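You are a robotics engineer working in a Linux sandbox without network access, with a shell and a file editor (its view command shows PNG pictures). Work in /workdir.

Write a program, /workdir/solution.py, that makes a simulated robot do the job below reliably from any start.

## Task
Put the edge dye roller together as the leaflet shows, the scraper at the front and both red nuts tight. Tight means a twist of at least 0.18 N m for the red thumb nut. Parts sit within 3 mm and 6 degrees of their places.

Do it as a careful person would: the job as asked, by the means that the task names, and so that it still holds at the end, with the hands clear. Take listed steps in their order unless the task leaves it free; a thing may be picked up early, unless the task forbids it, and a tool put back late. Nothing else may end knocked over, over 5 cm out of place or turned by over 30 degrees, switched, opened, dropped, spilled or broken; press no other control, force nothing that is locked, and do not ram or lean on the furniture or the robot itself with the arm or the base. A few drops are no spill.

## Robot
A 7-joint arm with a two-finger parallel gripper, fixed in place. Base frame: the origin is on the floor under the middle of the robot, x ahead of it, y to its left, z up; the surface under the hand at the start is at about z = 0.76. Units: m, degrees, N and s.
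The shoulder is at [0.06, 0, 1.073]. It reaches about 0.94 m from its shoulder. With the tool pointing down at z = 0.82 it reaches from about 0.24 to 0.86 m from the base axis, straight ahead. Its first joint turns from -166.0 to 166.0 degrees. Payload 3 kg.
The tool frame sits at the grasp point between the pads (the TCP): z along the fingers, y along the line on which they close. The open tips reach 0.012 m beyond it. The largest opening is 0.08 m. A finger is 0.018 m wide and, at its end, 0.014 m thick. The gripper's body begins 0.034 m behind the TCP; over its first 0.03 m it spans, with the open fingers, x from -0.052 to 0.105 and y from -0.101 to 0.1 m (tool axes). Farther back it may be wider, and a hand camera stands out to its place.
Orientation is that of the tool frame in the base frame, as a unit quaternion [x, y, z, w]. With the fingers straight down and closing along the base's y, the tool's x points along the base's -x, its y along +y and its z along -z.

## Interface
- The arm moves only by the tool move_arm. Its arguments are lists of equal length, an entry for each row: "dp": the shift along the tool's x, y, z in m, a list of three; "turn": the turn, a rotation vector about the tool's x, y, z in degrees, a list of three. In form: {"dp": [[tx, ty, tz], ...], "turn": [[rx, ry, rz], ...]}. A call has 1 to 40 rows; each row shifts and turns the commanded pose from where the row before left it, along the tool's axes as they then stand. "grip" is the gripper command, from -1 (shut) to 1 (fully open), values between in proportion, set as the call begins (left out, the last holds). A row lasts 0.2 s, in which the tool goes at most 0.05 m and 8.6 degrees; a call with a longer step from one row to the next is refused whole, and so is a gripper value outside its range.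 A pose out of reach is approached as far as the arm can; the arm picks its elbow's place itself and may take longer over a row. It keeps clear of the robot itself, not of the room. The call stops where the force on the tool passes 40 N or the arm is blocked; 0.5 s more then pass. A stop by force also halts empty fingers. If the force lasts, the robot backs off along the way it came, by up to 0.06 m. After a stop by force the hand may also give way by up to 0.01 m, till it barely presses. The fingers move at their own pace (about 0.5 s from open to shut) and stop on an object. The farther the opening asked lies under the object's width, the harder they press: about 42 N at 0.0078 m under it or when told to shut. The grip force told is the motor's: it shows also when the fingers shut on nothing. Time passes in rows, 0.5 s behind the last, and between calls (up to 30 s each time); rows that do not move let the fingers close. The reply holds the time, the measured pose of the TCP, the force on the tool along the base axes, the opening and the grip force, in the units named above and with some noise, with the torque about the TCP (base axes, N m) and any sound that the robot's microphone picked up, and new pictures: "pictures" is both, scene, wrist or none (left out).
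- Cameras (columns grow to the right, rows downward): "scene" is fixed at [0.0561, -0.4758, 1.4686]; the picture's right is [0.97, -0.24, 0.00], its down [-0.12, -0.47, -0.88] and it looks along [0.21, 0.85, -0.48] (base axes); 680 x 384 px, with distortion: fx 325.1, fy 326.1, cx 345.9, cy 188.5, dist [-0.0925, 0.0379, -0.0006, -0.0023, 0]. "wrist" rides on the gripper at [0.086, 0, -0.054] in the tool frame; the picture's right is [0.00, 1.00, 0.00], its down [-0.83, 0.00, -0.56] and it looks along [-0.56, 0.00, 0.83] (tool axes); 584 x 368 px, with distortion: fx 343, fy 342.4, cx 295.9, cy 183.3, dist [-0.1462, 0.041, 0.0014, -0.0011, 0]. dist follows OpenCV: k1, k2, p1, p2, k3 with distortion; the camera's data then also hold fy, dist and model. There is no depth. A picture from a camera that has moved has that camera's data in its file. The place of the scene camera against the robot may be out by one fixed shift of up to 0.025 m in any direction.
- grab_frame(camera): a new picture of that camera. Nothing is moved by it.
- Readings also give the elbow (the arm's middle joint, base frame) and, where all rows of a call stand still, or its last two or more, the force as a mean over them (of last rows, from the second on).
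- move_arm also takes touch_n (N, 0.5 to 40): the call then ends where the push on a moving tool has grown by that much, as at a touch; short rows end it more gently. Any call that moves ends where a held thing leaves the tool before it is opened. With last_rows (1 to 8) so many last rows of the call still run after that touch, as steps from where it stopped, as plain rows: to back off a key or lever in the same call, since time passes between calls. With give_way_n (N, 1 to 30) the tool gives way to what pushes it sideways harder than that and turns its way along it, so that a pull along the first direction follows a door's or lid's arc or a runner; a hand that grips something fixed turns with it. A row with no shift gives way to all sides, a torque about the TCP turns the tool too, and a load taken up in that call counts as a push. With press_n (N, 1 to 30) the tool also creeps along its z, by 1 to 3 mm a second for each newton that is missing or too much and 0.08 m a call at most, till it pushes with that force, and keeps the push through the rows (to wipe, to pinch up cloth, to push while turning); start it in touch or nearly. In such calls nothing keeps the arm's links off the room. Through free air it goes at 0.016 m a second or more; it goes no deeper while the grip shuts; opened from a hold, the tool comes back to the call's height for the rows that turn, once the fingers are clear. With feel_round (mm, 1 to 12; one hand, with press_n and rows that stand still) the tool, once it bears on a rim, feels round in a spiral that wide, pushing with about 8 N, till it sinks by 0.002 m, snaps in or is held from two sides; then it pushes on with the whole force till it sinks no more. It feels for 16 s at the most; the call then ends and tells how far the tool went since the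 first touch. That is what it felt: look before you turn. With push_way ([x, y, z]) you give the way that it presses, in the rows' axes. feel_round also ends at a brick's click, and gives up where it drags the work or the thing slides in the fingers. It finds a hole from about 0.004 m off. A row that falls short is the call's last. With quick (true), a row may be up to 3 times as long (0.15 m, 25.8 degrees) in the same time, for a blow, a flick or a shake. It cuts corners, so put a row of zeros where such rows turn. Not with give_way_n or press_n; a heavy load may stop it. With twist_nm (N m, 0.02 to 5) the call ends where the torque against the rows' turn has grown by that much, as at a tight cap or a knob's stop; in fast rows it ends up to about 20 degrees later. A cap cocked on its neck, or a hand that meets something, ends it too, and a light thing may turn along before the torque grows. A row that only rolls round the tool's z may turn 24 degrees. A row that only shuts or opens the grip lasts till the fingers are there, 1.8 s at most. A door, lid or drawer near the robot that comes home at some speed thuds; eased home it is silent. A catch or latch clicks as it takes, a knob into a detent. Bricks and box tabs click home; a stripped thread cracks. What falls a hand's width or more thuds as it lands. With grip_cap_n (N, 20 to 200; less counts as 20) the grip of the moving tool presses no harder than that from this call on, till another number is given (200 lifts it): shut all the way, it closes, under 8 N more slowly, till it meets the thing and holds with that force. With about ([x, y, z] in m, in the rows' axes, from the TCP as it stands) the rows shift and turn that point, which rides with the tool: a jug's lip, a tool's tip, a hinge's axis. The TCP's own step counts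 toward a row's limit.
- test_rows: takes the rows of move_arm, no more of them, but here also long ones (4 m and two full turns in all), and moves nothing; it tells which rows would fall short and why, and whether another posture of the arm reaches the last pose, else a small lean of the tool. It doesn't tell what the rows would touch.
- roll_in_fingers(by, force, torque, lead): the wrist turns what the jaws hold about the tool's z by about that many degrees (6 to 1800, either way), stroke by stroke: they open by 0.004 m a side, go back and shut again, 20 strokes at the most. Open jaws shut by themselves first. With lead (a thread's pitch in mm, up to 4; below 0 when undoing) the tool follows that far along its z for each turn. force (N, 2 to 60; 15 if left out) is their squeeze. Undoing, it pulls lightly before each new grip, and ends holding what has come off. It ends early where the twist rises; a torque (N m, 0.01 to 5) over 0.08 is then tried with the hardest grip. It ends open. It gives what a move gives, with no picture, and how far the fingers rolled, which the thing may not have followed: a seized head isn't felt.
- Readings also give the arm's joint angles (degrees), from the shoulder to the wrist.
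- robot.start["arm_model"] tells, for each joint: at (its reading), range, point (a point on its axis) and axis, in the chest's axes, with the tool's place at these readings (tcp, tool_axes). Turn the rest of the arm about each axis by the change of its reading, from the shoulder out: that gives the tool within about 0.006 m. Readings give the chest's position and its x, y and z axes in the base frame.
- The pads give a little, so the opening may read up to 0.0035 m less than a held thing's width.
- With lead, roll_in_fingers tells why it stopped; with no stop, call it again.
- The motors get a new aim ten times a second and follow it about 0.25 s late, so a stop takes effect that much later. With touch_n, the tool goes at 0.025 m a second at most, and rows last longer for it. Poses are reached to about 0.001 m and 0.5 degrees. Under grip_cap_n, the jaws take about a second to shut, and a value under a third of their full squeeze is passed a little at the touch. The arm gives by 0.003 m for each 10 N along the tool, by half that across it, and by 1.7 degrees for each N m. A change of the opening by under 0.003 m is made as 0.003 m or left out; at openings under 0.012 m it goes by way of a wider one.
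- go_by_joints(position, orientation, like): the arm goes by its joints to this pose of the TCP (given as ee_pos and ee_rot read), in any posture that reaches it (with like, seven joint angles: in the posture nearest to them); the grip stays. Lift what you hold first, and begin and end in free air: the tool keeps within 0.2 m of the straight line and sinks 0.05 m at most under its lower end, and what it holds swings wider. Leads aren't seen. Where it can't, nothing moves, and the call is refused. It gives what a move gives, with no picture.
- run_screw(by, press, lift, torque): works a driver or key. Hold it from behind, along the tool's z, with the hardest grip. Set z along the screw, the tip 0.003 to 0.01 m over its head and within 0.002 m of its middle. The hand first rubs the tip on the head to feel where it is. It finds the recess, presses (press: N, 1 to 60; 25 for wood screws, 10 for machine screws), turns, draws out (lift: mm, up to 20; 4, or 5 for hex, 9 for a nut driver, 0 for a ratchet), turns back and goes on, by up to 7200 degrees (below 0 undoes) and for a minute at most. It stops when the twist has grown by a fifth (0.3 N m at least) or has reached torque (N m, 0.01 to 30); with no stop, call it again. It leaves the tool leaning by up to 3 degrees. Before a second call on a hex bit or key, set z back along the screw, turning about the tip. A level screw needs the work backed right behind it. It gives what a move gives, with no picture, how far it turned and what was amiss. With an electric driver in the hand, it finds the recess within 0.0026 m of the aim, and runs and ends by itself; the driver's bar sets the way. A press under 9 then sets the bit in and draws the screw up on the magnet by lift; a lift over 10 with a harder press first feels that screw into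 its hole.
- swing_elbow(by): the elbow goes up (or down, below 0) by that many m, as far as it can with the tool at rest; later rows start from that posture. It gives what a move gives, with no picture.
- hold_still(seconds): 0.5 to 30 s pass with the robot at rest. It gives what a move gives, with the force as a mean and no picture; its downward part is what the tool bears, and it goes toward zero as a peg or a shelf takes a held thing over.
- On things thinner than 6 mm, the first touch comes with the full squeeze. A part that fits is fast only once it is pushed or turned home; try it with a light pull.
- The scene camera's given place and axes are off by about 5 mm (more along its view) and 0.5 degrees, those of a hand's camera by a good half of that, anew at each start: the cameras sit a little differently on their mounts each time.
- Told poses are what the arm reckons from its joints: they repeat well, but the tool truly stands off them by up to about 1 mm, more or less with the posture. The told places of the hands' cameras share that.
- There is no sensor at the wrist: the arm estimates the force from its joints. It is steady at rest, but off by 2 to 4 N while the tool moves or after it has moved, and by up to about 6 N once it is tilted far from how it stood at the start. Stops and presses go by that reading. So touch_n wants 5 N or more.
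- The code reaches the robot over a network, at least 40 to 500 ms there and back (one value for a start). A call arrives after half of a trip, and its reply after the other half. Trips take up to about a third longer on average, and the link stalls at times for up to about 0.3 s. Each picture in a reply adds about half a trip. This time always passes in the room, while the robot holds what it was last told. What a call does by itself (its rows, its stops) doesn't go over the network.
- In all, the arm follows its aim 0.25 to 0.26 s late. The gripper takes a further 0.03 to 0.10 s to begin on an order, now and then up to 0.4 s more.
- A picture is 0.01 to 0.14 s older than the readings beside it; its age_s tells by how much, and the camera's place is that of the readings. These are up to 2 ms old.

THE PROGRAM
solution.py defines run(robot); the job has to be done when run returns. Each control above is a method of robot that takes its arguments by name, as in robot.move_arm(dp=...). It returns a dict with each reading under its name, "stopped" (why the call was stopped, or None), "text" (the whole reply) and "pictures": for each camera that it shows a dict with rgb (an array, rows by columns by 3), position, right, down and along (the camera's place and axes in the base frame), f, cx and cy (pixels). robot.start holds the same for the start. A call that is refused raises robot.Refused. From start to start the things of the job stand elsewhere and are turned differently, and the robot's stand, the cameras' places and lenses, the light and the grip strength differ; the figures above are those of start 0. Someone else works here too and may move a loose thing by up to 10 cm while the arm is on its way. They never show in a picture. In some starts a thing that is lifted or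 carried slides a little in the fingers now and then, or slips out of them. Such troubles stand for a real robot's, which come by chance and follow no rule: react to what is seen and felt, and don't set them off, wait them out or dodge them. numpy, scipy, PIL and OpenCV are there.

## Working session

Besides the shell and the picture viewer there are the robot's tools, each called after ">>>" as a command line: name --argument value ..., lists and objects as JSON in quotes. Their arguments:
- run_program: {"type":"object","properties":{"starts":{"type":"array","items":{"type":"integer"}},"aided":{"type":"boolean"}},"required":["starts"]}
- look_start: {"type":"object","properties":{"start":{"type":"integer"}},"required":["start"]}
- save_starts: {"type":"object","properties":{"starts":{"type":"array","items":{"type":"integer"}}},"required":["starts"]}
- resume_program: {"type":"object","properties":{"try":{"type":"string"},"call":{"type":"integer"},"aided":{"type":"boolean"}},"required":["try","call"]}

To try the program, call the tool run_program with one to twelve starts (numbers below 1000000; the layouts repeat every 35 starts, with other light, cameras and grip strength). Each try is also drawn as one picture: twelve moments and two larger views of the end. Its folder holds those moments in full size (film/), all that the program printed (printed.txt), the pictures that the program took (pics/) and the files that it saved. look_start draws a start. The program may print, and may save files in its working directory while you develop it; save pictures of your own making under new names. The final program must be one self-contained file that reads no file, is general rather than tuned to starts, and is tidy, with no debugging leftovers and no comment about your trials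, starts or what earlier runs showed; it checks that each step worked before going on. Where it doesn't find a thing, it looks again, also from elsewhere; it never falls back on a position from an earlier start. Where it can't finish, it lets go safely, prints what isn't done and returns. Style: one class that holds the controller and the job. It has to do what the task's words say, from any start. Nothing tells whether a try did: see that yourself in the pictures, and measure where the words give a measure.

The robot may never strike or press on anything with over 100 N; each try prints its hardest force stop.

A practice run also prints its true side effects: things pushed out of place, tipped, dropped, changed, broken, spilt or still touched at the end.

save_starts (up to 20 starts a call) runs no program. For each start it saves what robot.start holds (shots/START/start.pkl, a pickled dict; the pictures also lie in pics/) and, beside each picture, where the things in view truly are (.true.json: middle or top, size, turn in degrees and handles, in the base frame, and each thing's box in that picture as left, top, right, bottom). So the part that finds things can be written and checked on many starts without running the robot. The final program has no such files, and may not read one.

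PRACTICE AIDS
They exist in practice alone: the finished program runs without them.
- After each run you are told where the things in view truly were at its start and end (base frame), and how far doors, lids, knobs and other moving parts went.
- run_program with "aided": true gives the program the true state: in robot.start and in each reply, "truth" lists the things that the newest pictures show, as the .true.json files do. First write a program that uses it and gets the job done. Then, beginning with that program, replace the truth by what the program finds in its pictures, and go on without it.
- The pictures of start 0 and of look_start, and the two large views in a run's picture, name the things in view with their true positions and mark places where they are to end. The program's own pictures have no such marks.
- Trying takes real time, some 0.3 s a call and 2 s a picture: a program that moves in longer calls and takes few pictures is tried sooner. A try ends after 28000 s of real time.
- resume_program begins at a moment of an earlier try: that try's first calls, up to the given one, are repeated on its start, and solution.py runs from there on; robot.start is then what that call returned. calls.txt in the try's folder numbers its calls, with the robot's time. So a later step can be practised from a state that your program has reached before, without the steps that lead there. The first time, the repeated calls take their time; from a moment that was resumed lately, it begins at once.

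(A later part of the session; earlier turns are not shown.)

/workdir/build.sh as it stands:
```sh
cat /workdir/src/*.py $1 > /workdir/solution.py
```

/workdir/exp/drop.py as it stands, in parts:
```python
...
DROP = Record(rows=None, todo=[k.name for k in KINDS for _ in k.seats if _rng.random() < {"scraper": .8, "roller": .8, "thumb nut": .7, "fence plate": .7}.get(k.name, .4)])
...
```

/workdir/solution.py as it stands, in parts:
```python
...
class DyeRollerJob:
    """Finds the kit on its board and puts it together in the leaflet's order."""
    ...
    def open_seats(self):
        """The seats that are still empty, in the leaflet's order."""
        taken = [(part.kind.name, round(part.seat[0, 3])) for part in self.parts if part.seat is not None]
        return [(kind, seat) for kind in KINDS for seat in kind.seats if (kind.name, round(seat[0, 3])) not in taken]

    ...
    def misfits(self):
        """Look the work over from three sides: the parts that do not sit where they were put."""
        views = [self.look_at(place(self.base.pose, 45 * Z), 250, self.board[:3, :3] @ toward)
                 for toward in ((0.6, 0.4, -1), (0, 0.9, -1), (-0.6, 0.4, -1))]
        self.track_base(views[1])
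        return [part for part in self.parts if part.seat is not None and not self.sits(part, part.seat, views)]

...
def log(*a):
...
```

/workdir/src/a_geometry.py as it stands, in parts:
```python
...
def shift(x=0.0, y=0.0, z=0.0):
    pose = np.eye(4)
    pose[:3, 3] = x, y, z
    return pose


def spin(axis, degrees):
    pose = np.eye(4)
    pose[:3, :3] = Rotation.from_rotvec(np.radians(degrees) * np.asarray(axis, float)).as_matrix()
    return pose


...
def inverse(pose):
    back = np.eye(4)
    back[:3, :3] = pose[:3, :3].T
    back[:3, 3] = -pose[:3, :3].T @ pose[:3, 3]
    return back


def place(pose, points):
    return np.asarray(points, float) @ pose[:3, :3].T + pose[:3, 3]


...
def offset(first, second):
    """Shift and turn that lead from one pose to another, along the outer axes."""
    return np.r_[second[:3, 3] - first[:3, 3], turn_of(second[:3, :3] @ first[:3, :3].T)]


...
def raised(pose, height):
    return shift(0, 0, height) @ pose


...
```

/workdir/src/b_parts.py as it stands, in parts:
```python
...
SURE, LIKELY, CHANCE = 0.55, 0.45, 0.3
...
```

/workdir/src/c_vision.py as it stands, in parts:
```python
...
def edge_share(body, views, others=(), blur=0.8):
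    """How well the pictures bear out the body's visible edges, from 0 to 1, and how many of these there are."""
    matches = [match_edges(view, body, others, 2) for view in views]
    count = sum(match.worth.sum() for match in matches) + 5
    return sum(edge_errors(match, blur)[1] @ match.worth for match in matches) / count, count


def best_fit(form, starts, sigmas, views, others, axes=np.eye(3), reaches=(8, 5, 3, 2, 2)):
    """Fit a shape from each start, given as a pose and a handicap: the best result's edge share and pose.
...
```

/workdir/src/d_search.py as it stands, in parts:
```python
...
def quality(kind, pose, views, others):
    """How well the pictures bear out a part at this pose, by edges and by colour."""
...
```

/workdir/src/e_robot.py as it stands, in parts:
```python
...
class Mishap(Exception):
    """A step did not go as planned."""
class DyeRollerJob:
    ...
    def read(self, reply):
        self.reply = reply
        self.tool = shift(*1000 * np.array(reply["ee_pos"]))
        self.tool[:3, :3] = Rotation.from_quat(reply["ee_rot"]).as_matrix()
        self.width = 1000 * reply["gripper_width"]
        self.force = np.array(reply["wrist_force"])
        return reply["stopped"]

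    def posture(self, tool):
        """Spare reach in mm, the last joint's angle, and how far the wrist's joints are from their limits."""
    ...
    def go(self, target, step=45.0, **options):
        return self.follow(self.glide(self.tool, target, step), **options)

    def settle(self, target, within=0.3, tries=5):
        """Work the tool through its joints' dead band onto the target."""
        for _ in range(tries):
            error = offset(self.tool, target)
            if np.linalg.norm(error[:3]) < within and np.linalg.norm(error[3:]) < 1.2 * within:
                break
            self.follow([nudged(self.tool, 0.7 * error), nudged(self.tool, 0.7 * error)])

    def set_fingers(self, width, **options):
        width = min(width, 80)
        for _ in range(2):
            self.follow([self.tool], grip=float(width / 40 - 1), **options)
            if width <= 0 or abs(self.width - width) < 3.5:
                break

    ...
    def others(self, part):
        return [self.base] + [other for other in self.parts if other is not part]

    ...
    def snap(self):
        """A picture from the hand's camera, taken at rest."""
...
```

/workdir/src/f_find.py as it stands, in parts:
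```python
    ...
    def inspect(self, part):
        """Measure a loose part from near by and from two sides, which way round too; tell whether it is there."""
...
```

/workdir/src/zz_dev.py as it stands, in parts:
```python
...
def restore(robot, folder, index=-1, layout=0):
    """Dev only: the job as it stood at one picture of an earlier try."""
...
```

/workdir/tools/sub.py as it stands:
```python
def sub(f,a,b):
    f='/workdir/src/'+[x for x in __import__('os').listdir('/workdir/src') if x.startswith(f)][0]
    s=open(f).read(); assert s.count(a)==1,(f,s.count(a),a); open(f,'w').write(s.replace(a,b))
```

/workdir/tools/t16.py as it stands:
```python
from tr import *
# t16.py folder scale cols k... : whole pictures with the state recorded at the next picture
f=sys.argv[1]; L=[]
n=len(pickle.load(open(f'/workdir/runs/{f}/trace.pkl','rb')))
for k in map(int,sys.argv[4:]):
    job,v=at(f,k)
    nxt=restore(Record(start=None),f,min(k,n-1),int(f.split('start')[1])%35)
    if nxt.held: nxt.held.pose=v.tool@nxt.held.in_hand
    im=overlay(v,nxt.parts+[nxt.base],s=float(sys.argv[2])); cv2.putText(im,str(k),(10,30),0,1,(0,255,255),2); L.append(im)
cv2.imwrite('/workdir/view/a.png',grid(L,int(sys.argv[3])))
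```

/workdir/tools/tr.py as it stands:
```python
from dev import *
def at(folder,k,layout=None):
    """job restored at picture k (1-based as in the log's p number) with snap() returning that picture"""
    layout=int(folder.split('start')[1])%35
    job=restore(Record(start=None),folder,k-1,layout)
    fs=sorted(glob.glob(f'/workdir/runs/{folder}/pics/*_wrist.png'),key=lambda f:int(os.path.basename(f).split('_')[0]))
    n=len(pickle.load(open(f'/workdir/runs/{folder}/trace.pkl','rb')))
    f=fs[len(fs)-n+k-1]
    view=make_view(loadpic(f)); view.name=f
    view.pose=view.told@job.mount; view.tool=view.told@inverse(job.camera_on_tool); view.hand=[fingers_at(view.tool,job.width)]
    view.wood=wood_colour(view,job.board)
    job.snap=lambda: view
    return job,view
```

```bash
cd /workdir
cat > exp/mk.sh <<'E'
# mk.sh "python list of kinds to drop" open-seats-left-at-stop [max rows]
sed -e "s/^DROP = .*/DROP = Record(rows=None, todo=$1)/" -e "s/randint(4, 26)/randint(${3:-4, 26})/" /workdir/exp/drop.py > /workdir/exp/cur.py
cat >> /workdir/exp/cur.py <<F
_install = DyeRollerJob.install
def install(self, kind, seat):
    if len(self.open_seats()) <= $2:
        log("DONE", [p.kind.name for p in self.misfits()])
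        raise SystemExit
    return _install(self, kind, seat)
DyeRollerJob.install = install
_run = run
def run(robot):
    with suppress(SystemExit):
        _run(robot)
F
sh /workdir/build.sh /workdir/exp/cur.py
E
sh exp/mk.sh "['scraper']" 6 "8, 16"; tail -30 solution.py | head -12
```

```text
        DROP.todo.remove(self.held.kind.name)
        DROP.rows = _rng.randint(8, 16)
    if self.held and DROP.rows is not None:
        if DROP.rows < len(poses) or "pictures" in options:
            k, DROP.rows = min(DROP.rows, len(poses) - 1), None
            if k:
                _follow(self, poses[:k], **options)
            log("DROP", self.held.kind.name, place(inverse(self.board) @ self.tool @ self.held.in_hand, self.held.form.middle))
            part, self.held = self.held, None
            _follow(self, poses[k:k + 3], grip=min(1.0, (self.width + 9) / 40 - 1))
            _follow(self, [self.tool], grip=-1.0)
            self.held = part
```

>>> run_program --starts '[6,12,21,24,25,29]' --aided true

```text
start 6: the program ran to its end; ended at 242 s after 117 calls; force stops 0; side effects: none; picture: runs/030_start6/film.png
truly, at the start (base frame, m): dye tank middle [0.521, 0.432, 0.784], turned 176.0 degrees; orange scraper middle [0.429, 0.486, 0.788], turned -45.0 degrees; bearing block middle [0.479, 0.514, 0.791], turned -76.0 degrees; bearing block middle [0.618, 0.471, 0.791], turned -180.0 degrees; brass roller middle [0.737, 0.186, 0.794], turned -45.0 degrees; fence plate middle [0.822, 0.287, 0.777], turned -128.0 degrees; red thumb nut middle [0.807, 0.115, 0.781], turned -45.0 degrees; red thumb nut middle [0.88, 0.164, 0.781], turned 9.0 degrees
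truly, at the end (base frame, m): dye tank middle [0.677, 0.366, 0.804], turned -45.0 degrees; orange scraper middle [0.659, 0.349, 0.812], turned -45.0 degrees; bearing block middle [0.479, 0.514, 0.791], turned -76.0 degrees; bearing block middle [0.618, 0.471, 0.791], turned -180.0 degrees; brass roller middle [0.737, 0.186, 0.794], turned -45.0 degrees; fence plate middle [0.822, 0.287, 0.777], turned -128.0 degrees; red thumb nut middle [0.807, 0.115, 0.781], turned -45.0 degrees; red thumb nut middle [0.88, 0.164, 0.781], turned 9.0 degrees; dye roller base middle [0.677, 0.366, 0.81], turned -45.0 degrees; dye roller board middle [0.655, 0.345, 0.778], turned -45.0 degrees; cobbler's hammer middle [0.988, 0.408, 0.774], turned -84.0 degrees
[c61 p20] DROP scraper [-222.86  -79.59   70.62]
[c64 p20] MISHAP the scraper slipped out of the fingers
[c117 p41] DONE []

start 12: the program ran to its end; ended at 246 s after 123 calls; force stops 0; side effects: none; picture: runs/030_start12/film.png
truly, at the start (base frame, m): dye tank middle [0.534, 0.455, 0.784], turned 40.0 degrees; orange scraper middle [0.464, 0.451, 0.788], turned -45.0 degrees; bearing block middle [0.498, 0.355, 0.791], turned -94.0 degrees; bearing block middle [0.529, 0.572, 0.791], turned -97.0 degrees; brass roller middle [0.772, 0.15, 0.794], turned -45.0 degrees; fence plate middle [0.618, 0.252, 0.777], turned -65.0 degrees; red thumb nut middle [0.843, 0.08, 0.781], turned -45.0 degrees; red thumb nut middle [0.895, 0.116, 0.781], turned -13.0 degrees
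truly, at the end (base frame, m): dye tank middle [0.712, 0.331, 0.804], turned -45.0 degrees; orange scraper middle [0.694, 0.314, 0.812], turned -45.0 degrees; bearing block middle [0.498, 0.355, 0.791], turned -94.0 degrees; bearing block middle [0.529, 0.572, 0.791], turned -97.0 degrees; brass roller middle [0.772, 0.15, 0.794], turned -45.0 degrees; fence plate middle [0.618, 0.252, 0.777], turned -65.0 degrees; red thumb nut middle [0.843, 0.08, 0.781], turned -45.0 degrees; red thumb nut middle [0.895, 0.116, 0.781], turned -13.0 degrees; dye roller base middle [0.712, 0.331, 0.81], turned -45.0 degrees; dye roller board middle [0.691, 0.309, 0.778], turned -45.0 degrees; cobbler's hammer middle [1.024, 0.372, 0.774], turned -84.0 degrees
[c62 p20] DROP scraper [-204.14  -76.85   73.3 ]
[c65 p20] MISHAP the scraper slipped out of the fingers
[c123 p41] DONE []

start 21: the program ran to its end; ended at 251 s after 124 calls; force stops 0; side effects: none; picture: runs/030_start21/film.png
truly, at the start (base frame, m): dye tank middle [0.512, 0.412, 0.784], turned 32.0 degrees; orange scraper middle [0.429, 0.557, 0.788], turned -45.0 degrees; bearing block middle [0.564, 0.525, 0.791], turned 151.0 degrees; bearing block middle [0.524, 0.556, 0.791], turned 112.0 degrees; brass roller middle [0.737, 0.256, 0.794], turned -45.0 degrees; fence plate middle [0.8, 0.293, 0.777], turned 134.0 degrees; red thumb nut middle [0.807, 0.186, 0.781], turned -45.0 degrees; red thumb nut middle [0.882, 0.253, 0.781], turned -45.0 degrees; dye roller board middle [0.655, 0.415, 0.778], turned -45.0 degrees; dye roller base middle [0.677, 0.437, 0.81], turned -45.0 degrees
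truly, at the end (base frame, m): dye tank middle [0.677, 0.437, 0.804], turned -45.0 degrees; orange scraper middle [0.659, 0.42, 0.812], turned -45.0 degrees; bearing block middle [0.564, 0.525, 0.791], turned 151.0 degrees; bearing block middle [0.524, 0.556, 0.791], turned 112.0 degrees; brass roller middle [0.737, 0.256, 0.794], turned -45.0 degrees; fence plate middle [0.8, 0.293, 0.777], turned 134.0 degrees; dye roller base middle [0.677, 0.437, 0.81], turned -45.0 degrees; dye roller board middle [0.655, 0.415, 0.778], turned -45.0 degrees; cobbler's hammer middle [0.988, 0.478, 0.774], turned -84.0 degrees
[c65 p20] DROP scraper [-147.93  -64.57   78.41]
[c68 p20] MISHAP the scraper slipped out of the fingers
[c124 p41] DONE []

start 24: the program ran to its end; ended at 513 s after 215 calls; force stops 0; side effects: none; picture: runs/030_start24/film.png
truly, at the start (base frame, m): dye tank middle [0.531, 0.474, 0.784], turned 116.0 degrees; orange scraper middle [0.394, 0.521, 0.788], turned -45.0 degrees; bearing block middle [0.593, 0.299, 0.791], turned 178.0 degrees; bearing block middle [0.491, 0.541, 0.791], turned -51.0 degrees; brass roller middle [0.701, 0.221, 0.794], turned -45.0 degrees; fence plate middle [0.775, 0.286, 0.777], turned -36.0 degrees; red thumb nut middle [0.772, 0.15, 0.781], turned -45.0 degrees; red thumb nut middle [0.846, 0.217, 0.781], turned -45.0 degrees
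truly, at the end (base frame, m): dye tank middle [0.642, 0.401, 0.804], turned -45.0 degrees; orange scraper middle [0.625, 0.383, 0.812], turned -45.0 degrees; bearing block middle [0.593, 0.299, 0.791], turned 179.0 degrees; bearing block middle [0.491, 0.541, 0.791], turned -51.0 degrees; brass roller middle [0.702, 0.221, 0.794], turned -45.0 degrees; fence plate middle [0.775, 0.286, 0.777], turned -36.0 degrees; red thumb nut middle [0.847, 0.217, 0.781], turned -45.0 degrees; dye roller base middle [0.641, 0.401, 0.81], turned -45.0 degrees; dye roller board middle [0.62, 0.38, 0.778], turned -45.0 degrees; cobbler's hammer middle [0.953, 0.443, 0.774], turned -84.0 degrees
[c33 p12] MISHAP the dye tank slipped out of the fingers
[c100 p34] DROP scraper [-74.04 -42.08  83.95]
[c103 p34] MISHAP the scraper slipped out of the fingers
[c131 p47] PARK scraper 109.82 56 [  17.5    -7.79   19.     29.58 -110.4  -110.4 ] [-250.76  -74.04   13.48  -29.51 -110.45  110.45]
[c156 p54] PARK scraper 66.28 66 [   0.     -6.47   38.9  -106.65  106.65   34.65] [ 28.   -65.26   0.61 -24.     0.     0.  ]
[c215 p71] DONE []

start 25: the program ran to its end; ended at 252 s after 122 calls; force stops 0; side effects: none; picture: runs/030_start25/film.png
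truly, at the start (base frame, m): dye tank middle [0.59, 0.474, 0.784], turned -101.0 degrees; orange scraper middle [0.465, 0.521, 0.788], turned -45.0 degrees; bearing block middle [0.501, 0.565, 0.791], turned 156.0 degrees; bearing block middle [0.558, 0.385, 0.791], turned -44.0 degrees; brass roller middle [0.772, 0.221, 0.794], turned -45.0 degrees; fence plate middle [0.873, 0.301, 0.777], turned -134.0 degrees; red thumb nut middle [0.843, 0.15, 0.781], turned -45.0 degrees; red thumb nut middle [0.917, 0.217, 0.781], turned -45.0 degrees
truly, at the end (base frame, m): dye tank middle [0.713, 0.401, 0.804], turned -45.0 degrees; orange scraper middle [0.695, 0.383, 0.812], turned -45.0 degrees; bearing block middle [0.501, 0.565, 0.791], turned 156.0 degrees; bearing block middle [0.558, 0.385, 0.791], turned -44.0 degrees; brass roller middle [0.772, 0.221, 0.794], turned -45.0 degrees; fence plate middle [0.873, 0.301, 0.777], turned -134.0 degrees; red thumb nut middle [0.843, 0.15, 0.781], turned -45.0 degrees; red thumb nut middle [0.917, 0.217, 0.781], turned -45.0 degrees; dye roller base middle [0.712, 0.401, 0.81], turned -45.0 degrees; dye roller board middle [0.691, 0.38, 0.778], turned -45.0 degrees; cobbler's hammer middle [1.024, 0.443, 0.774], turned -84.0 degrees
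[c61 p20] DROP scraper [-204.53  -76.78   73.47]
[c64 p20] MISHAP the scraper slipped out of the fingers
[c122 p41] DONE []

start 29: the program ran to its end; ended at 369 s after 157 calls; force stops 0; side effects: none; picture: runs/030_start29/film.png
truly, at the start (base frame, m): dye tank middle [0.408, 0.511, 0.784], turned 48.0 degrees; orange scraper middle [0.323, 0.592, 0.788], turned -45.0 degrees; bearing block middle [0.459, 0.429, 0.791], turned 87.0 degrees; bearing block middle [0.347, 0.639, 0.791], turned -118.0 degrees; brass roller middle [0.631, 0.291, 0.794], turned -45.0 degrees; fence plate middle [0.726, 0.332, 0.777], turned 48.0 degrees; red thumb nut middle [0.701, 0.221, 0.781], turned -45.0 degrees; red thumb nut middle [0.776, 0.288, 0.781], turned -45.0 degrees; dye roller board middle [0.549, 0.45, 0.778], turned -45.0 degrees; dye roller base middle [0.571, 0.472, 0.81], turned -45.0 degrees
truly, at the end (base frame, m): dye tank middle [0.571, 0.472, 0.804], turned -45.0 degrees; orange scraper middle [0.553, 0.455, 0.812], turned -45.0 degrees; bearing block middle [0.459, 0.429, 0.791], turned 87.0 degrees; bearing block middle [0.347, 0.639, 0.791], turned -118.0 degrees; brass roller middle [0.631, 0.291, 0.794], turned -45.0 degrees; fence plate middle [0.726, 0.332, 0.777], turned 48.0 degrees; red thumb nut middle [0.701, 0.221, 0.781], turned -45.0 degrees; dye roller base middle [0.571, 0.472, 0.81], turned -45.0 degrees; dye roller board middle [0.549, 0.45, 0.778], turned -45.0 degrees; cobbler's hammer middle [0.882, 0.513, 0.774], turned -84.0 degrees
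[c38 p12] MISHAP the dye tank slipped out of the fingers
[c103 p32] MISHAP the scraper slipped out of the fingers
[c157 p53] DONE []
```

```bash
cd /workdir; for s in 6 12 21 25 29; do echo == $s; grep -E "plan scr|\('scrap" runs/030_start$s/log.txt | grep -o "^\[c[0-9]* p[0-9]*\] plan.*\|('scrap[^)]*)" | tail -3; done; awk -F'[c ]' '$2>=128' runs/030_start24/log.txt | cut -c1-150 | grep -v "   \[(\| base"; cd tools; python t16.py 030_start24 1.0 3 48 51 55 59 61 62
```

```text
== 6
('scrap', [-223, -79, 0, 0, -2, 179], 0.64)
('scrap', [-223, -79, 0, 0, -2, 179], 0.64)
[c88 p31] plan scraper 13.8 66 [  0.     1.57  33.92 124.19 124.19  -6.51] [  0.  -24.4  24.3   0.    0.  180. ]
== 12
('scrap', [-205, -76, 0, 2, 0, 0], 0.63)
('scrap', [-205, -76, 0, 2, 0, 0], 0.63)
[c89 p31] plan scraper 13.44 66 [   0.      0.63   35.97  124.19 -124.19    6.51] [  0.  -24.4  24.3   0.    0.    0. ]
== 21
('scrap', [-147, -63, 0, 1, -1, 180], 0.65)
('scrap', [-147, -63, 0, 1, -1, 180], 0.65)
[c92 p31] plan scraper 18.87 55 [   0.      3.74   36.61  120.95 -120.95   12.71] [  0.  -24.4  24.3   0.    0.  180. ]
== 25
('scrap', [-201, -76, 1, 0, -1, 180], 0.64)
('scrap', [-201, -76, 1, 0, -1, 180], 0.64)
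[c88 p31] plan scraper 13.98 66 [   0.      1.57   33.92  124.19 -124.19    6.51] [  0.  -24.4  24.3   0.    0.  180. ]
== 29
('scrap', [-139, -57, 0, 0, 0, -1], 0.64)
('scrap', [-139, -57, 0, 0, 0, -1], 0.64)
[c127 p43] plan scraper 13.28 66 [   0.      0.63   35.97  124.19 -124.19    6.51] [  0.  -24.4  24.3   0.    0.    0. ]
[c131 p47] inspect scraper 0.64 [-0.06  0.15 -0.08 -0.18  0.01 -0.11]
[c131 p47] planned scraper
[c131 p47] PARK scraper 109.82 56 [  17.5    -7.79   19.     29.58 -110.4  -110.4 ] [-250.76  -74.04   13.48  -29.51 -110.45  110.45]
[c134 p48] refit scraper 0.7 0.7 [ 0.14  0.19  0.07 -0.08  0.08 -0.06]
[c139 p48] gripped 37.0 31.5 [-2.3 -0.3  0.3] [ 0.31 -0.22 -0.21 -0.07 -0.08 -0.17]
[c142 p49] sight scraper 0.67 [-0.18  0.48  1.49 -0.51 -0.92 -0.02]
[c142 p49]   off [-0.22 -1.5  21.15  0.86  0.89  0.2 ]
[c145 p50] sight scraper 0.66 [ 0.05 -0.02 -0.03 -0.31  0.07 -0.25]
[c145 p50]   off [ 0.15  0.49 15.09 -0.04  0.18 -0.21]
[c147 p51] sight scraper 0.66 [ 0.01  0.01 -0.02 -0.23  0.11 -0.22]
[c147 p51]   off [ 0.14  0.43  8.98 -0.27  0.46  0.32]
[c149 p52] sight scraper 0.66 [-0.04 -0.02  0.03 -0.25  0.11 -0.1 ]
[c149 p52]   off [-0.38 -0.41  3.07 -0.58  0.19 -0.22]
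[c150 p52]   lowered [-0.51 -0.24  0.32  0.32  0.2   0.33] [-3.4 -1.3  5. ]
[c156 p54] inspect scraper 0.61 [-0.78 -0.45  0.14 -0.5   0.11  0.29]
[c156 p54] planned scraper
[c156 p54] PARK scraper 66.28 66 [   0.     -6.47   38.9  -106.65  106.65   34.65] [ 28.   -65.26   0.61 -24.     0.     0.  ]
[c159 p55] refit scraper 0.61 0.63 [-0.14  0.78 -0.18  0.03 -0.11 -0.  ]
[c165 p55] gripped 46.9 32.1 [-2.6  3.1  0.6] [-1.6   0.97  0.16  0.36 -0.07  0.3 ]
[c168 p56] sight scraper 0.69 [-0.92 -1.06  0.87  0.33 -0.42 -0.11]
[c168 p56]   off [ 1.85 -0.19 20.78 -0.13 -0.44 -0.02]
[c171 p57] sight scraper 0.63 [ 0.15  0.01 -0.2  -0.02  0.24  0.14]
[c171 p57]   off [-0.34  0.24 15.65 -0.13  0.26 -0.17]
[c173 p58] sight scraper 0.63 [ 0.02 -0.04 -0.05 -0.03 -0.1  -0.01]
[c173 p58]   off [-0.06 -0.77  9.59 -0.03  0.13  0.34]
[c175 p59] sight scraper 0.58 [-0.03 -0.01  0.    0.04 -0.37  0.2 ]
[c175 p59]   off [-0.56 -0.34  2.78  0.25 -0.1  -0.34]
[c176 p59]   lowered [ 0.01 -0.46 -0.18  0.07 -0.3  -0.26] [-3.7 -1.9  4.1]
[c182 p61] inspect scraper 0.62 [ 0.48 -0.21 -0.39  0.35 -0.02  0.17]
[c182 p61] planned scraper
[c182 p61] plan scraper 30.99 66 [   0.     -7.32   35.44 -114.04 -114.04  -24.24] [  0.  -24.4  24.3   0.    0.  180. ]
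[c185 p62] refit scraper 0.54 0.56 [-0.52  0.63 -0.04 -0.05  0.05 -0.21]
[c192 p62] gripped 47.1 31.7 [-1.4  0.2  1.2] [-0.51 -0.59  0.57 -0.11 -0.2  -0.09]
[c195 p63] sight scraper 0.6 [-0.93  0.38 -0.33  0.73 -1.46 -0.54]
[c195 p63]   off [ 0.37  1.01 47.93  0.67 -1.39  0.76]
[c199 p64] sight scraper 0.6 [ 0.16  0.07 -0.16 -0.   -0.09 -0.06]
[c199 p64]   off [-0.14  0.02 41.31  0.15  0.02 -0.26]
[c201 p65] sight scraper 0.59 [-0.09 -0.03  0.14  0.09  0.1   0.07]
[c201 p65]   off [ 0.02  0.22 34.93  0.    0.03 -0.3 ]
[c203 p66] sight scraper 0.58 [-0.19 -0.08  0.2  -0.05  0.09 -0.19]
[c203 p66]   off [ 0.59 -0.74 28.26 -0.1  -0.27  0.41]
[c205 p67] sight scraper 0.52 [ 0.14  0.08 -0.13  0.06  0.05 -0.04]
[c205 p67]   off [-0.42  0.41 12.92 -0.07  0.26 -0.12]
[c206 p67]    stopped: stopped in row 8: the force on the tool changed by as much as was asked; the commanded pose now lies on the ro [-1.2 -0.4  2.7]
[c206 p67]   lowered [ 0.85  0.53  4.08 -0.07  0.26 -0.12] [-1.2 -0.4  2.7]
[c209 p68] sits scraper 0.53 0.56 [ 0.01 -0.39 -0.    0.47 -0.04 -0.11] [ 0.1  -0.3  -0.68  0.83  0.38  0.07]
[c215 p71] sits dye tank 0.68 0.68 [ 0.58  0.09 -0.41 -0.12 -0.07 -0.11] [ 0.62  0.1  -0.46 -0.13 -0.1  -0.12]
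[c215 p71] sits scraper 0.48 0.48 [ 0.56 -0.23 -0.27  0.15  0.47 -0.09] [ 0.89 -0.11 -1.29 -0.12  0.47 -0.22]
[c215 p71] DONE []
```

View /workdir/view/a.png

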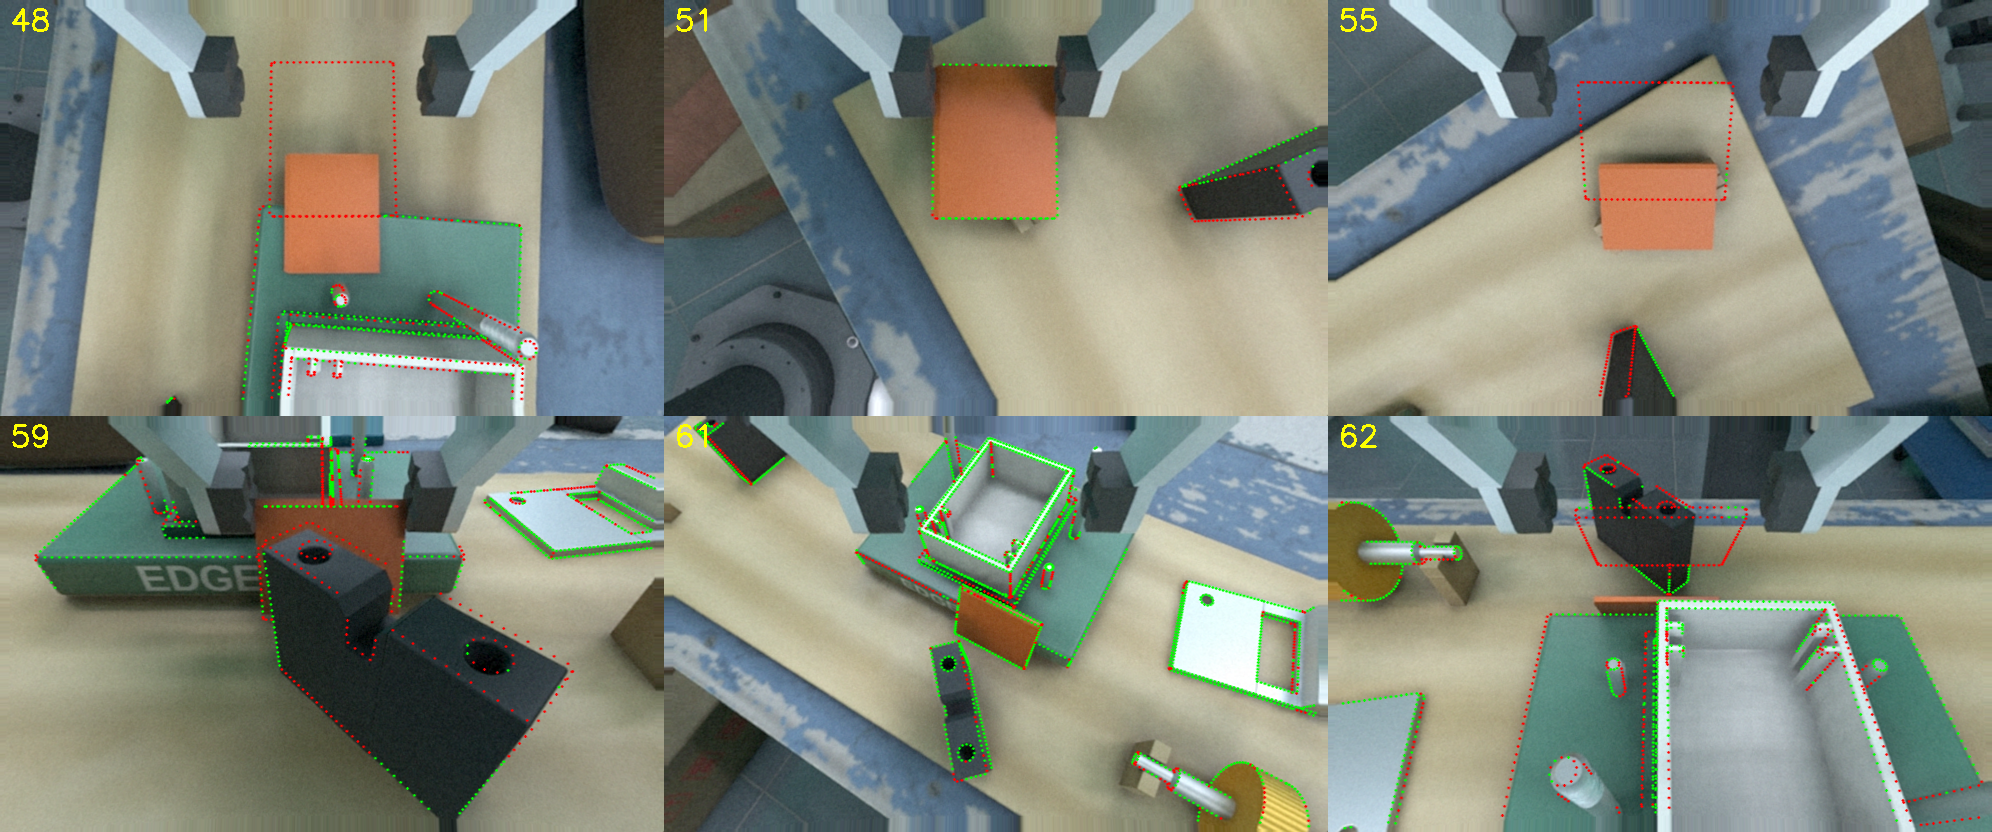

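```bash
cd /workdir; cat > /tmp/e.py <<'E'
from sub import sub
sub('g_','''        view = self.snap()
        share, pose = best_fit(part.form, [(part.pose, 0)], (2, 2, 0.7, 0.7, 0.7, 2), [view], self.others(part))
        log("refit", name, share, quality(part.kind, pose, [view], self.others(part)), offset(part.pose, pose))
        if share < LIKELY and quality(part.kind, pose, [view], self.others(part)) < CHANCE:
            raise Mishap(f"the {name} is not where it was")
        part.pose, part.origin, target = pose, pose, pose @ grasp.tool
''','''        views, others = [self.snap()], self.others(part)
        share, pose = best_fit(part.form, [(part.pose, 0)], (2, 2, 0.7, 0.7, 0.7, 2), views, others)
        log("refit", name, share, quality(part.kind, pose, views, others), offset(part.pose, pose), edge_share(part, views, others)[1])
        if edge_share(part, views, others)[1] < 25:
            pose = part.pose
        elif share < LIKELY and quality(part.kind, pose, views, others) < CHANCE:
            raise Mishap(f"the {name} is not where it was")
        part.pose, part.origin, target = pose, pose, pose @ grasp.tool
''')
E
cd tools; PYTHONPATH=. python /tmp/e.py; export OMP_NUM_THREADS=1 OPENBLAS_NUM_THREADS=1
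(nohup sh -c "python stress.py 2 0 $(seq -s' ' 0 34) > /tmp/s_block.txt 2>&1; python stress.py 5 0 $(seq -s' ' 0 2 34) > /tmp/s_nut.txt 2>&1; python stress.py 0 0 $(seq -s' ' 0 34) > /tmp/s_tank.txt 2>&1;  python stress.py 4 0 $(seq -s' ' 0 34) > /tmp/s_plate.txt 2>&1; python stress.py 3 0 $(seq -s' ' 0 34) > /tmp/s_roller.txt 2>&1" >/dev/null 2>&1 &)
cd ..; cat exp/r1.py | tail -12; cat runs/028_start18/printed.txt | cut -c1-260; grep -h "roller" runs/025_start18/log.txt | grep -v "   \[(" | head -8 | cut -c1-200;  grep -h -o "('rolle[^)]*)" runs/025_start18/log.txt | head -2; ls runs/028_start18/pics | head -30
```

```text
def run(robot):
    print(robot.start.get("text"))
    print(robot.move_arm(dp=[[0,0,0]]*5, turn=[[0,0,0]]*5)["text"])
start [ 0.   0.2  0.7  0.1 -0.1 -0.1] F [ 0.1  0.6 -1.5] T [ 0.07 -0.09  0.19] w 43.4 [([0.683, 0.238, 0.795], 2), ([0.62, 0.38, 0.778], 0)]
up [ 0.   0.2  0.7  0.  -0.3 -0.1] F [-0.2  0.6 -7.3] T [ 0.01 -0.15  0.19] w 43.4 [([0.683, 0.238, 0.796], 1), ([0.62, 0.38, 0.778], 0)]
twist 18 [ -1.3  -1.6   2.7  12.3 -12.2  -0.2] F [-5.2 -2.9 -3. ] T [0.07 0.09 0.02] w 43.4 [([0.683, 0.238, 0.795], 2), ([0.62, 0.38, 0.778], 0)]
up [ -1.3  -1.6   2.8  12.2 -12.3  -0.2] F [-3.4 -2.6 -8.3] T [ 0.05 -0.03  0.01] w 43.4 [([0.683, 0.238, 0.796], 2), ([0.62, 0.38, 0.778], 0)]
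twist -18 [  2.3   2.5   6.6 -12.8  12.4   0.3] F [ 1.5  3.2 -0.7] T [ 0.03 -0.42  0.26] w 43.3 [([0.683, 0.238, 0.796], 1), ([0.62, 0.38, 0.778], 0)]
up [  2.2   2.5   6.7 -12.9  12.3   0.3] F [ 2.9  4.  -5.4] T [-0.01 -0.49  0.24] w 43.3 [([0.683, 0.238, 0.796], 1), ([0.62, 0.38, 0.778], 0)]
twist 18 [ -2.1  -4.2  10.7  12.3 -12.8  -0.2] F [-11.8  -8.7   3.7] T [-0.08  0.1  -0.03] w 42.4 [([0.683, 0.238, 0.795], 2), ([0.62, 0.38, 0.778], 0)]
up [ -2.1  -4.   10.9  12.2 -12.9  -0.2] F [-7.  -7.8 -2.7] T [-0.08 -0.07 -0.02] w 42.4 [([0.683, 0.239, 0.795], 2), ([0.62, 0.38, 0.778], 0)]
twist -18 [ 6.4  2.5 29.  -5.   4.7  0.3] F [-3.2  1.6  3.2] T [-0.34 -0.32  0.07] w 0.0 [([0.683, 0.239, 0.795], 3), ([0.62, 0.38, 0.778], 0)]
up [ 5.4  2.2 30.1 -5.3  4.9  0.3] F [-2.1  2.2 -1.6] T [-0.35 -0.31  0.01] w 0.0 [([0.683, 0.239, 0.795], 3), ([0.62, 0.38, 0.778], 0)]
twist 18 [  2.7  -1.7  33.6  20.3 -20.4   0.2] F [-8.2 -4.3  5.9] T [0.21 0.14 0.06] w 0.0 [([0.684, 0.239, 0.795], 4), ([0.62, 0.38, 0.778], 0)]
up [  3.9   0.1  33.9  20.4 -20.4   0.2] F [-1.1 -2.  -0.3] T [ 0.31 -0.14  0.08] w 0.0 [([0.684, 0.239, 0.795], 5), ([0.62, 0.38, 0.778], 0)]
twist 0 [ 4.5  1.2 34.   7.5 -7.8  0. ] F [-1.4 -0.7 -0.5] T [ 0.08 -0.12  0.05] w 0.0 [([0.684, 0.239, 0.795], 5), ([0.62, 0.38, 0.778], 0)]
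[c200 p66] inspect roller 0.6 [  -0.11   -0.15    0.87   -3.21   -0.28 -179.95]
[c200 p66] plan roller 14.11 34 [  0.     0.    20.   127.28 127.28   0.  ] [  0.   0.  56.   0.   0. 180.]
[c203 p67] refit roller 0.63 0.64 [ 0.24  0.19 -0.48  0.01  0.01 -0.13]
[c210 p67] MISHAP the roller slipped out of the fingers
[c218 p70] inspect roller 0.01 [ 0.36 -5.4   1.47  3.52  3.6  -3.05]
[c228 p75] inspect roller 0.6 [-0.36 -0.22  1.09 -3.79  4.    0.14]
[c228 p75] plan roller 14.63 34 [  0.     2.09  19.89 124.19 124.19  -6.51] [ 0.  0. 56.  6.  0.  0.]
[c231 p76] refit roller 0.56 0.58 [ 0.45  0.11 -0.22  0.03  0.03 -0.05]
('rolle', [145, -85, 26, 0, 0, 0], 0.58)
('rolle', [145, -85, 26, 0, 0, 0], 0.58)
267_wrist.json
267_wrist.png
270_wrist.json
270_wrist.png
273_wrist.json
273_wrist.png
276_wrist.json
276_wrist.png
279_wrist.json
279_wrist.png
282_wrist.json
282_wrist.png
286_wrist.json
286_wrist.png
289_wrist.json
289_wrist.png
292_wrist.json
292_wrist.png
295_wrist.json
295_wrist.png
298_wrist.json
298_wrist.png
301_wrist.json
301_wrist.png
305_wrist.json
305_wrist.png
```

```bash
cd /workdir/tools; python t16.py 025_start18 1.5 2 65 66
```

```text
(no output)
```

View /workdir/view/a.png

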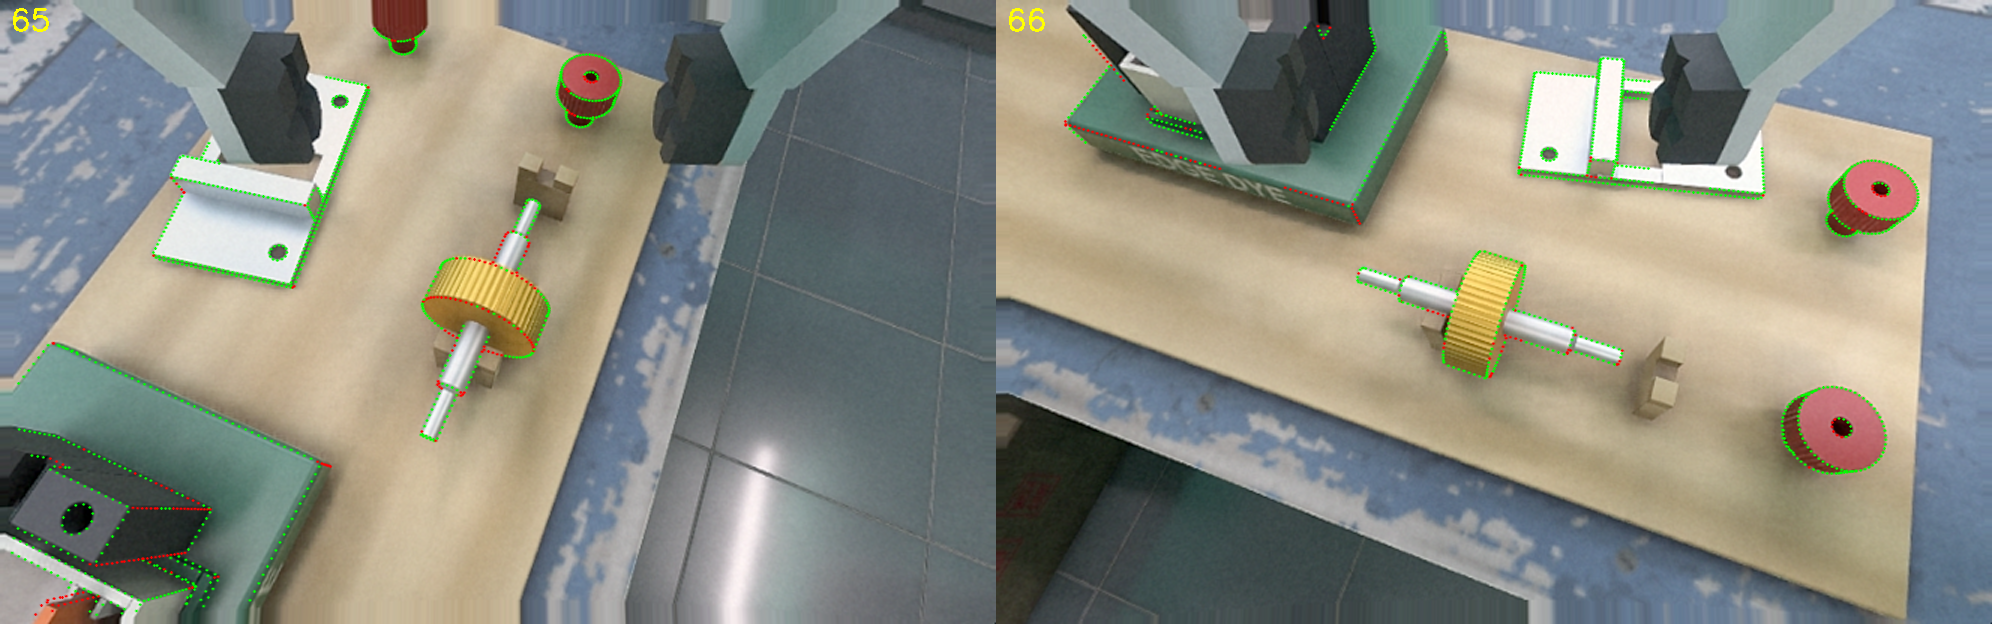

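```bash
cd /workdir; cat > exp/r3.py <<'E'


def run(robot):
    job = restore(robot, "025_start18", 66, 18)
    roller = [p for p in job.parts if p.kind.name == "roller"][0]
    def state(tag):
        job.read(robot.hold_still(seconds=0.6))
        view = job.snap()
        t = {e["name"]: e for e in job.reply["truth"]}
        print(tag, np.round(place(inverse(job.board), job.tool[:3, 3]), 1), "F", job.force, "w", job.width,
              [(t[n]["centre"], t[n]["tilt"]) for n in t if n[-6:] in ("roller", " board")])
    c = place(inverse(job.board), roller.pose[:3, 3])
    job.set_fingers(30); job.go(raised(job.tool, 50))
    opts = [job.board @ shift(c[0] + 47, c[1] + 4, c[2] + 20) @ spin(Z, a) @ spin(Y, 180) for a in (0, 180)]
    start = max(opts, key=lambda t: job.posture(t)[2])
    job.set_fingers(0); job.go(raised(start, 40)); job.settle(raised(start, 30)); job.go(start, 3, touch_n=8); job.settle(start, .5, 3)
    state("start")
    for k in range(11):
        s = job.go(raised(job.tool, -3.5), 1)
        state(f"down {k} {bool(s)}")
        if s: break
    job.go(raised(job.tool, 60), 5)
    state("up")
    print(job.inspect(roller), offset(np.eye(4), inverse(job.board) @ roller.pose))
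E
sh build.sh exp/r3.py; cut -c1-150 /tmp/s_block.txt
```

```text
0 [-121, -48, 0, 0, 0, -67] bea w60 c13 5/5
1 [-140, -97, 0, 0, 0, 21] bea w60 c8 5/5
2 [-134, -30, 0, 0, 0, 173] bea w60 c8 5/5
3 [-132, 5, 7, -82, 60, 82] bea w60 c56 0/0 | bea w60 c42 53/36
4 [-292, 8, 7, 64, 73, -64] bea w60 c56 0/0 | bea w60 c42 53/36
5 [-175, -23, 0, 0, 0, 28] bea w60 c8 5/5
```

>>> resume_program --try "025_start18" --call 208 --aided true

```text
start 18: the program ran to its end; ended at 580 s after 52 calls; force stops 0; side effects: none; picture: runs/031_start18/film.png
truly, at the start (base frame, m): dye tank middle [0.575, 0.521, 0.784], turned -11.0 degrees; orange scraper middle [0.394, 0.521, 0.788], turned -45.0 degrees; bearing block middle [0.404, 0.589, 0.791], turned 64.0 degrees; bearing block middle [0.442, 0.477, 0.791], turned 119.0 degrees; brass roller middle [0.684, 0.239, 0.795], turned -45.0 degrees; fence plate middle [0.794, 0.299, 0.777], turned 146.0 degrees; red thumb nut middle [0.772, 0.15, 0.781], turned -45.0 degrees; red thumb nut middle [0.846, 0.217, 0.781], turned -45.0 degrees; dye roller board middle [0.62, 0.38, 0.778], turned -45.0 degrees; dye roller base middle [0.641, 0.401, 0.81], turned -45.0 degrees
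truly, at the end (base frame, m): dye tank middle [0.641, 0.402, 0.804], turned -45.0 degrees; orange scraper middle [0.623, 0.384, 0.812], turned -45.0 degrees; bearing block middle [0.672, 0.373, 0.811], turned -45.0 degrees; bearing block middle [0.613, 0.431, 0.811], turned 135.0 degrees; brass roller middle [0.685, 0.238, 0.792], turned -45.0 degrees; fence plate middle [0.795, 0.3, 0.777], turned 146.0 degrees; red thumb nut middle [0.773, 0.151, 0.781], turned -45.0 degrees; red thumb nut middle [0.847, 0.218, 0.781], turned -45.0 degrees; dye roller base middle [0.642, 0.402, 0.81], turned -45.0 degrees; dye roller board middle [0.621, 0.38, 0.778], turned -45.0 degrees; cobbler's hammer middle [0.953, 0.443, 0.774], turned -84.0 degrees; dye roller leaflet middle [1.025, -0.021, 0.893], turned -36.0 degrees
start [192.  -81.1  46.8] F [ 0.   0.8 -1.6] w 0.0 [([0.684, 0.239, 0.795], 1), ([0.62, 0.38, 0.778], 0)]
down 0 False [192.2 -81.1  43. ] F [-0.4  0.6 -0.8] w 0.0 [([0.684, 0.239, 0.795], 1), ([0.62, 0.38, 0.778], 0)]
down 1 False [192.3 -81.1  39.2] F [-0.2  1.5 -0.8] w 0.0 [([0.684, 0.239, 0.795], 2), ([0.62, 0.38, 0.778], 0)]
down 2 False [192.7 -81.1  37.3] F [-1.3  1.1  1.8] w 0.0 [([0.684, 0.239, 0.795], 3), ([0.62, 0.38, 0.778], 0)]
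down 3 False [192.7 -80.9  34.6] F [-2.4  0.6  4.9] w 0.0 [([0.684, 0.239, 0.794], 6), ([0.62, 0.38, 0.778], 0)]
down 4 False [192.5 -80.8  32. ] F [-2.8  0.6  5. ] w 0.0 [([0.684, 0.238, 0.794], 9), ([0.62, 0.38, 0.778], 0)]
down 5 False [192.4 -80.9  29.4] F [-0.8  0.9  5.6] w 0.0 [([0.684, 0.238, 0.793], 13), ([0.62, 0.38, 0.778], 0)]
down 6 False [192.3 -80.6  26.7] F [-4.4  0.3  9.2] w 0.0 [([0.684, 0.238, 0.792], 15), ([0.62, 0.38, 0.778], 0)]
down 7 False [192.5 -80.3  26.5] F [-6.8 -0.7 15.6] w 0.0 [([0.684, 0.238, 0.792], 16), ([0.62, 0.38, 0.778], 0)]
down 8 False [192.5 -78.3  26.1] F [-1.4  1.3 18.4] w 0.0 [([0.685, 0.239, 0.792], 16), ([0.62, 0.38, 0.778], 0)]
down 9 False [192.9 -79.7  25.6] F [-8.7 -2.2 25.2] w 0.0 [([0.685, 0.238, 0.792], 17), ([0.62, 0.38, 0.778], 0)]
down 10 False [193.1 -79.2  25.2] F [-8.9 -2.6 31.7] w 0.0 [([0.686, 0.238, 0.792], 17), ([0.621, 0.38, 0.778], 0)]
up [191.8 -80.5  66.4] F [-1.6  0.2 -1.1] w 0.0 [([0.685, 0.238, 0.792], 18), ([0.621, 0.38, 0.778], 0)]
True [ 146.68  -84.1    23.    -27.26   -0.04 -177.77]
```

```bash
cd /workdir; cat > exp/r4.py <<'E'


def run(robot):
    job = restore(robot, "025_start18", 66, 18)
    roller = [p for p in job.parts if p.kind.name == "roller"][0]
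    def state(tag):
        job.read(robot.hold_still(seconds=0.6))
        view = job.snap()
        t = {e["name"]: e for e in job.reply["truth"]}
        print(tag, np.round(place(inverse(job.board), job.tool[:3, 3]), 1), "F", np.round(job.force @ job.board[:3, :3]), "w", job.width,
              [(t[n]["centre"], t[n]["tilt"]) for n in t if n[-6:] in ("roller", " board")])
    c = place(inverse(job.board), roller.pose[:3, 3])
    job.set_fingers(30); job.go(raised(job.tool, 50))
    opts = [job.board @ shift(c[0] + 45, c[1], c[2] + 3) @ spin(Z, a) @ spin(Y, 180) for a in (0, 180)]
    start = max(opts, key=lambda t: job.posture(t)[2])
    job.set_fingers(20); job.go(raised(start, 40)); job.settle(raised(start, 30)); job.go(start, 3, touch_n=8); job.settle(start, .5, 3)
    job.set_fingers(0)
    state("start")
    at = lambda a: shift(*job.board[:3, :3] @ (62 * (np.cos(np.radians(a)) - 1), 0, 62 * np.sin(np.radians(a)))) @ start
    for a in range(8, 81, 8):
        s = job.go(at(a), 2, touch_n=14)
        state(f"up {a} {bool(s)}")
        if s or np.linalg.norm(job.force) > 22: break
    for b in range(a - 8, -20, -8):
        s = job.go(at(b), 2, touch_n=30)
        state(f"down {b} {bool(s)}")
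        if s: break
    job.set_fingers(20)
    job.go(raised(job.tool, 60), 5)
    state("up")
    print(job.inspect(roller), offset(np.eye(4), inverse(job.board) @ roller.pose))
E
sh build.sh exp/r4.py; cut -c1-150 /tmp/s_block.txt | tail -n +7
```

```text
6 [-215, -61, 7, -37, 84, 37] bea w60 c56 0/0 | bea w60 c42 53/36
7 [-122, -104, 0, 0, 0, -33] bea w60 c8 5/5
8 [-87, 33, 7, -124, 8, 124] TOPPLE | FAIL
9 [-110, 24, 0, 0, 0, -28] bea w60 c9 5/5
10 [-114, -56, 7, 77, 64, -77] bea w60 c60 6/5 23s | bea w60 c43 53/36 23s | bea w60 c8 5/5
11 [-125, 61, 7, 9, 90, -9] TOPPLE | FAIL
12 [-124, -107, 7, -93, 50, 93] bea w60 c56 0/0 | bea w60 c42 53/36
13 [-90, -118, 7, -23, 88, 23] bea w60 c58 5/6 20s | bea w60 c42 53/36
14 [-147, -106, 0, 0, 0, 25] bea w60 c8 5/5
15 [-141, 4, 0, 0, 0, 34] bea w60 c8 5/5
16 [-171, 20, 7, 44, 82, -44] bea w60 c57 5/5 | bea w60 c42 53/36
17 [-111, -38, 0, 0, 0, 24] bea w60 c8 5/5
18 [-153, -105, 0, 0, 0, 146] bea w60 c8 5/5
19 [-118, -67, 7, -122, 10, 122] bea w60 c64 11/11 23s | bea w60 c44 53/36
20 [-158, 18, 7, 26, 87, -26] bea w44 c60 5/5 22s | bea w60 c42 53/36
21 [-107, -13, 0, 0, 0, -135] bea w60 c17 12/12
22 [-43, -91, 7, 112, 28, -112] bea w60 c45 53/36
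23 [-91, 6, 7, 122, 10, -122] bea w60 c64 0/0 | bea w60 c42 53/36
24 [-178, -3, 0, 0, 0, -9] bea w60 c8 5/5
25 [-187, -130, 0, 0, 0, 145] bea w60 c9 5/5
26 [-278, -28, 7, 29, 87, -29] bea w44 c60 0/0 23s | bea w60 c42 53/36
27 [78, -139, -1, 17, -8, 49] bea w60 c9 11/11
28 [-181, -54, 0, 0, 0, -23] bea w60 c8 5/5
29 [-132, 5, 0, 0, 0, 4] bea w60 c8 5/5
30 [-152, -75, 7, 21, 88, -21] bea w60 c58 6/6 22s | bea w60 c43 53/36
31 [50, -79, 0, 0, 0, -66] bea w60 c9 0/0
32 [-153, -32, 7, -57, 76, 57] bea w60 c56 0/0 24s | bea w60 c42 53/36
33 [-133, 7, 7, 7, 90, -7] bea w60 c63 11/11 | bea w60 c42 53/36
34 [-90, -92, 0, 0, 0, -18] bea w60 c10 0/0
```

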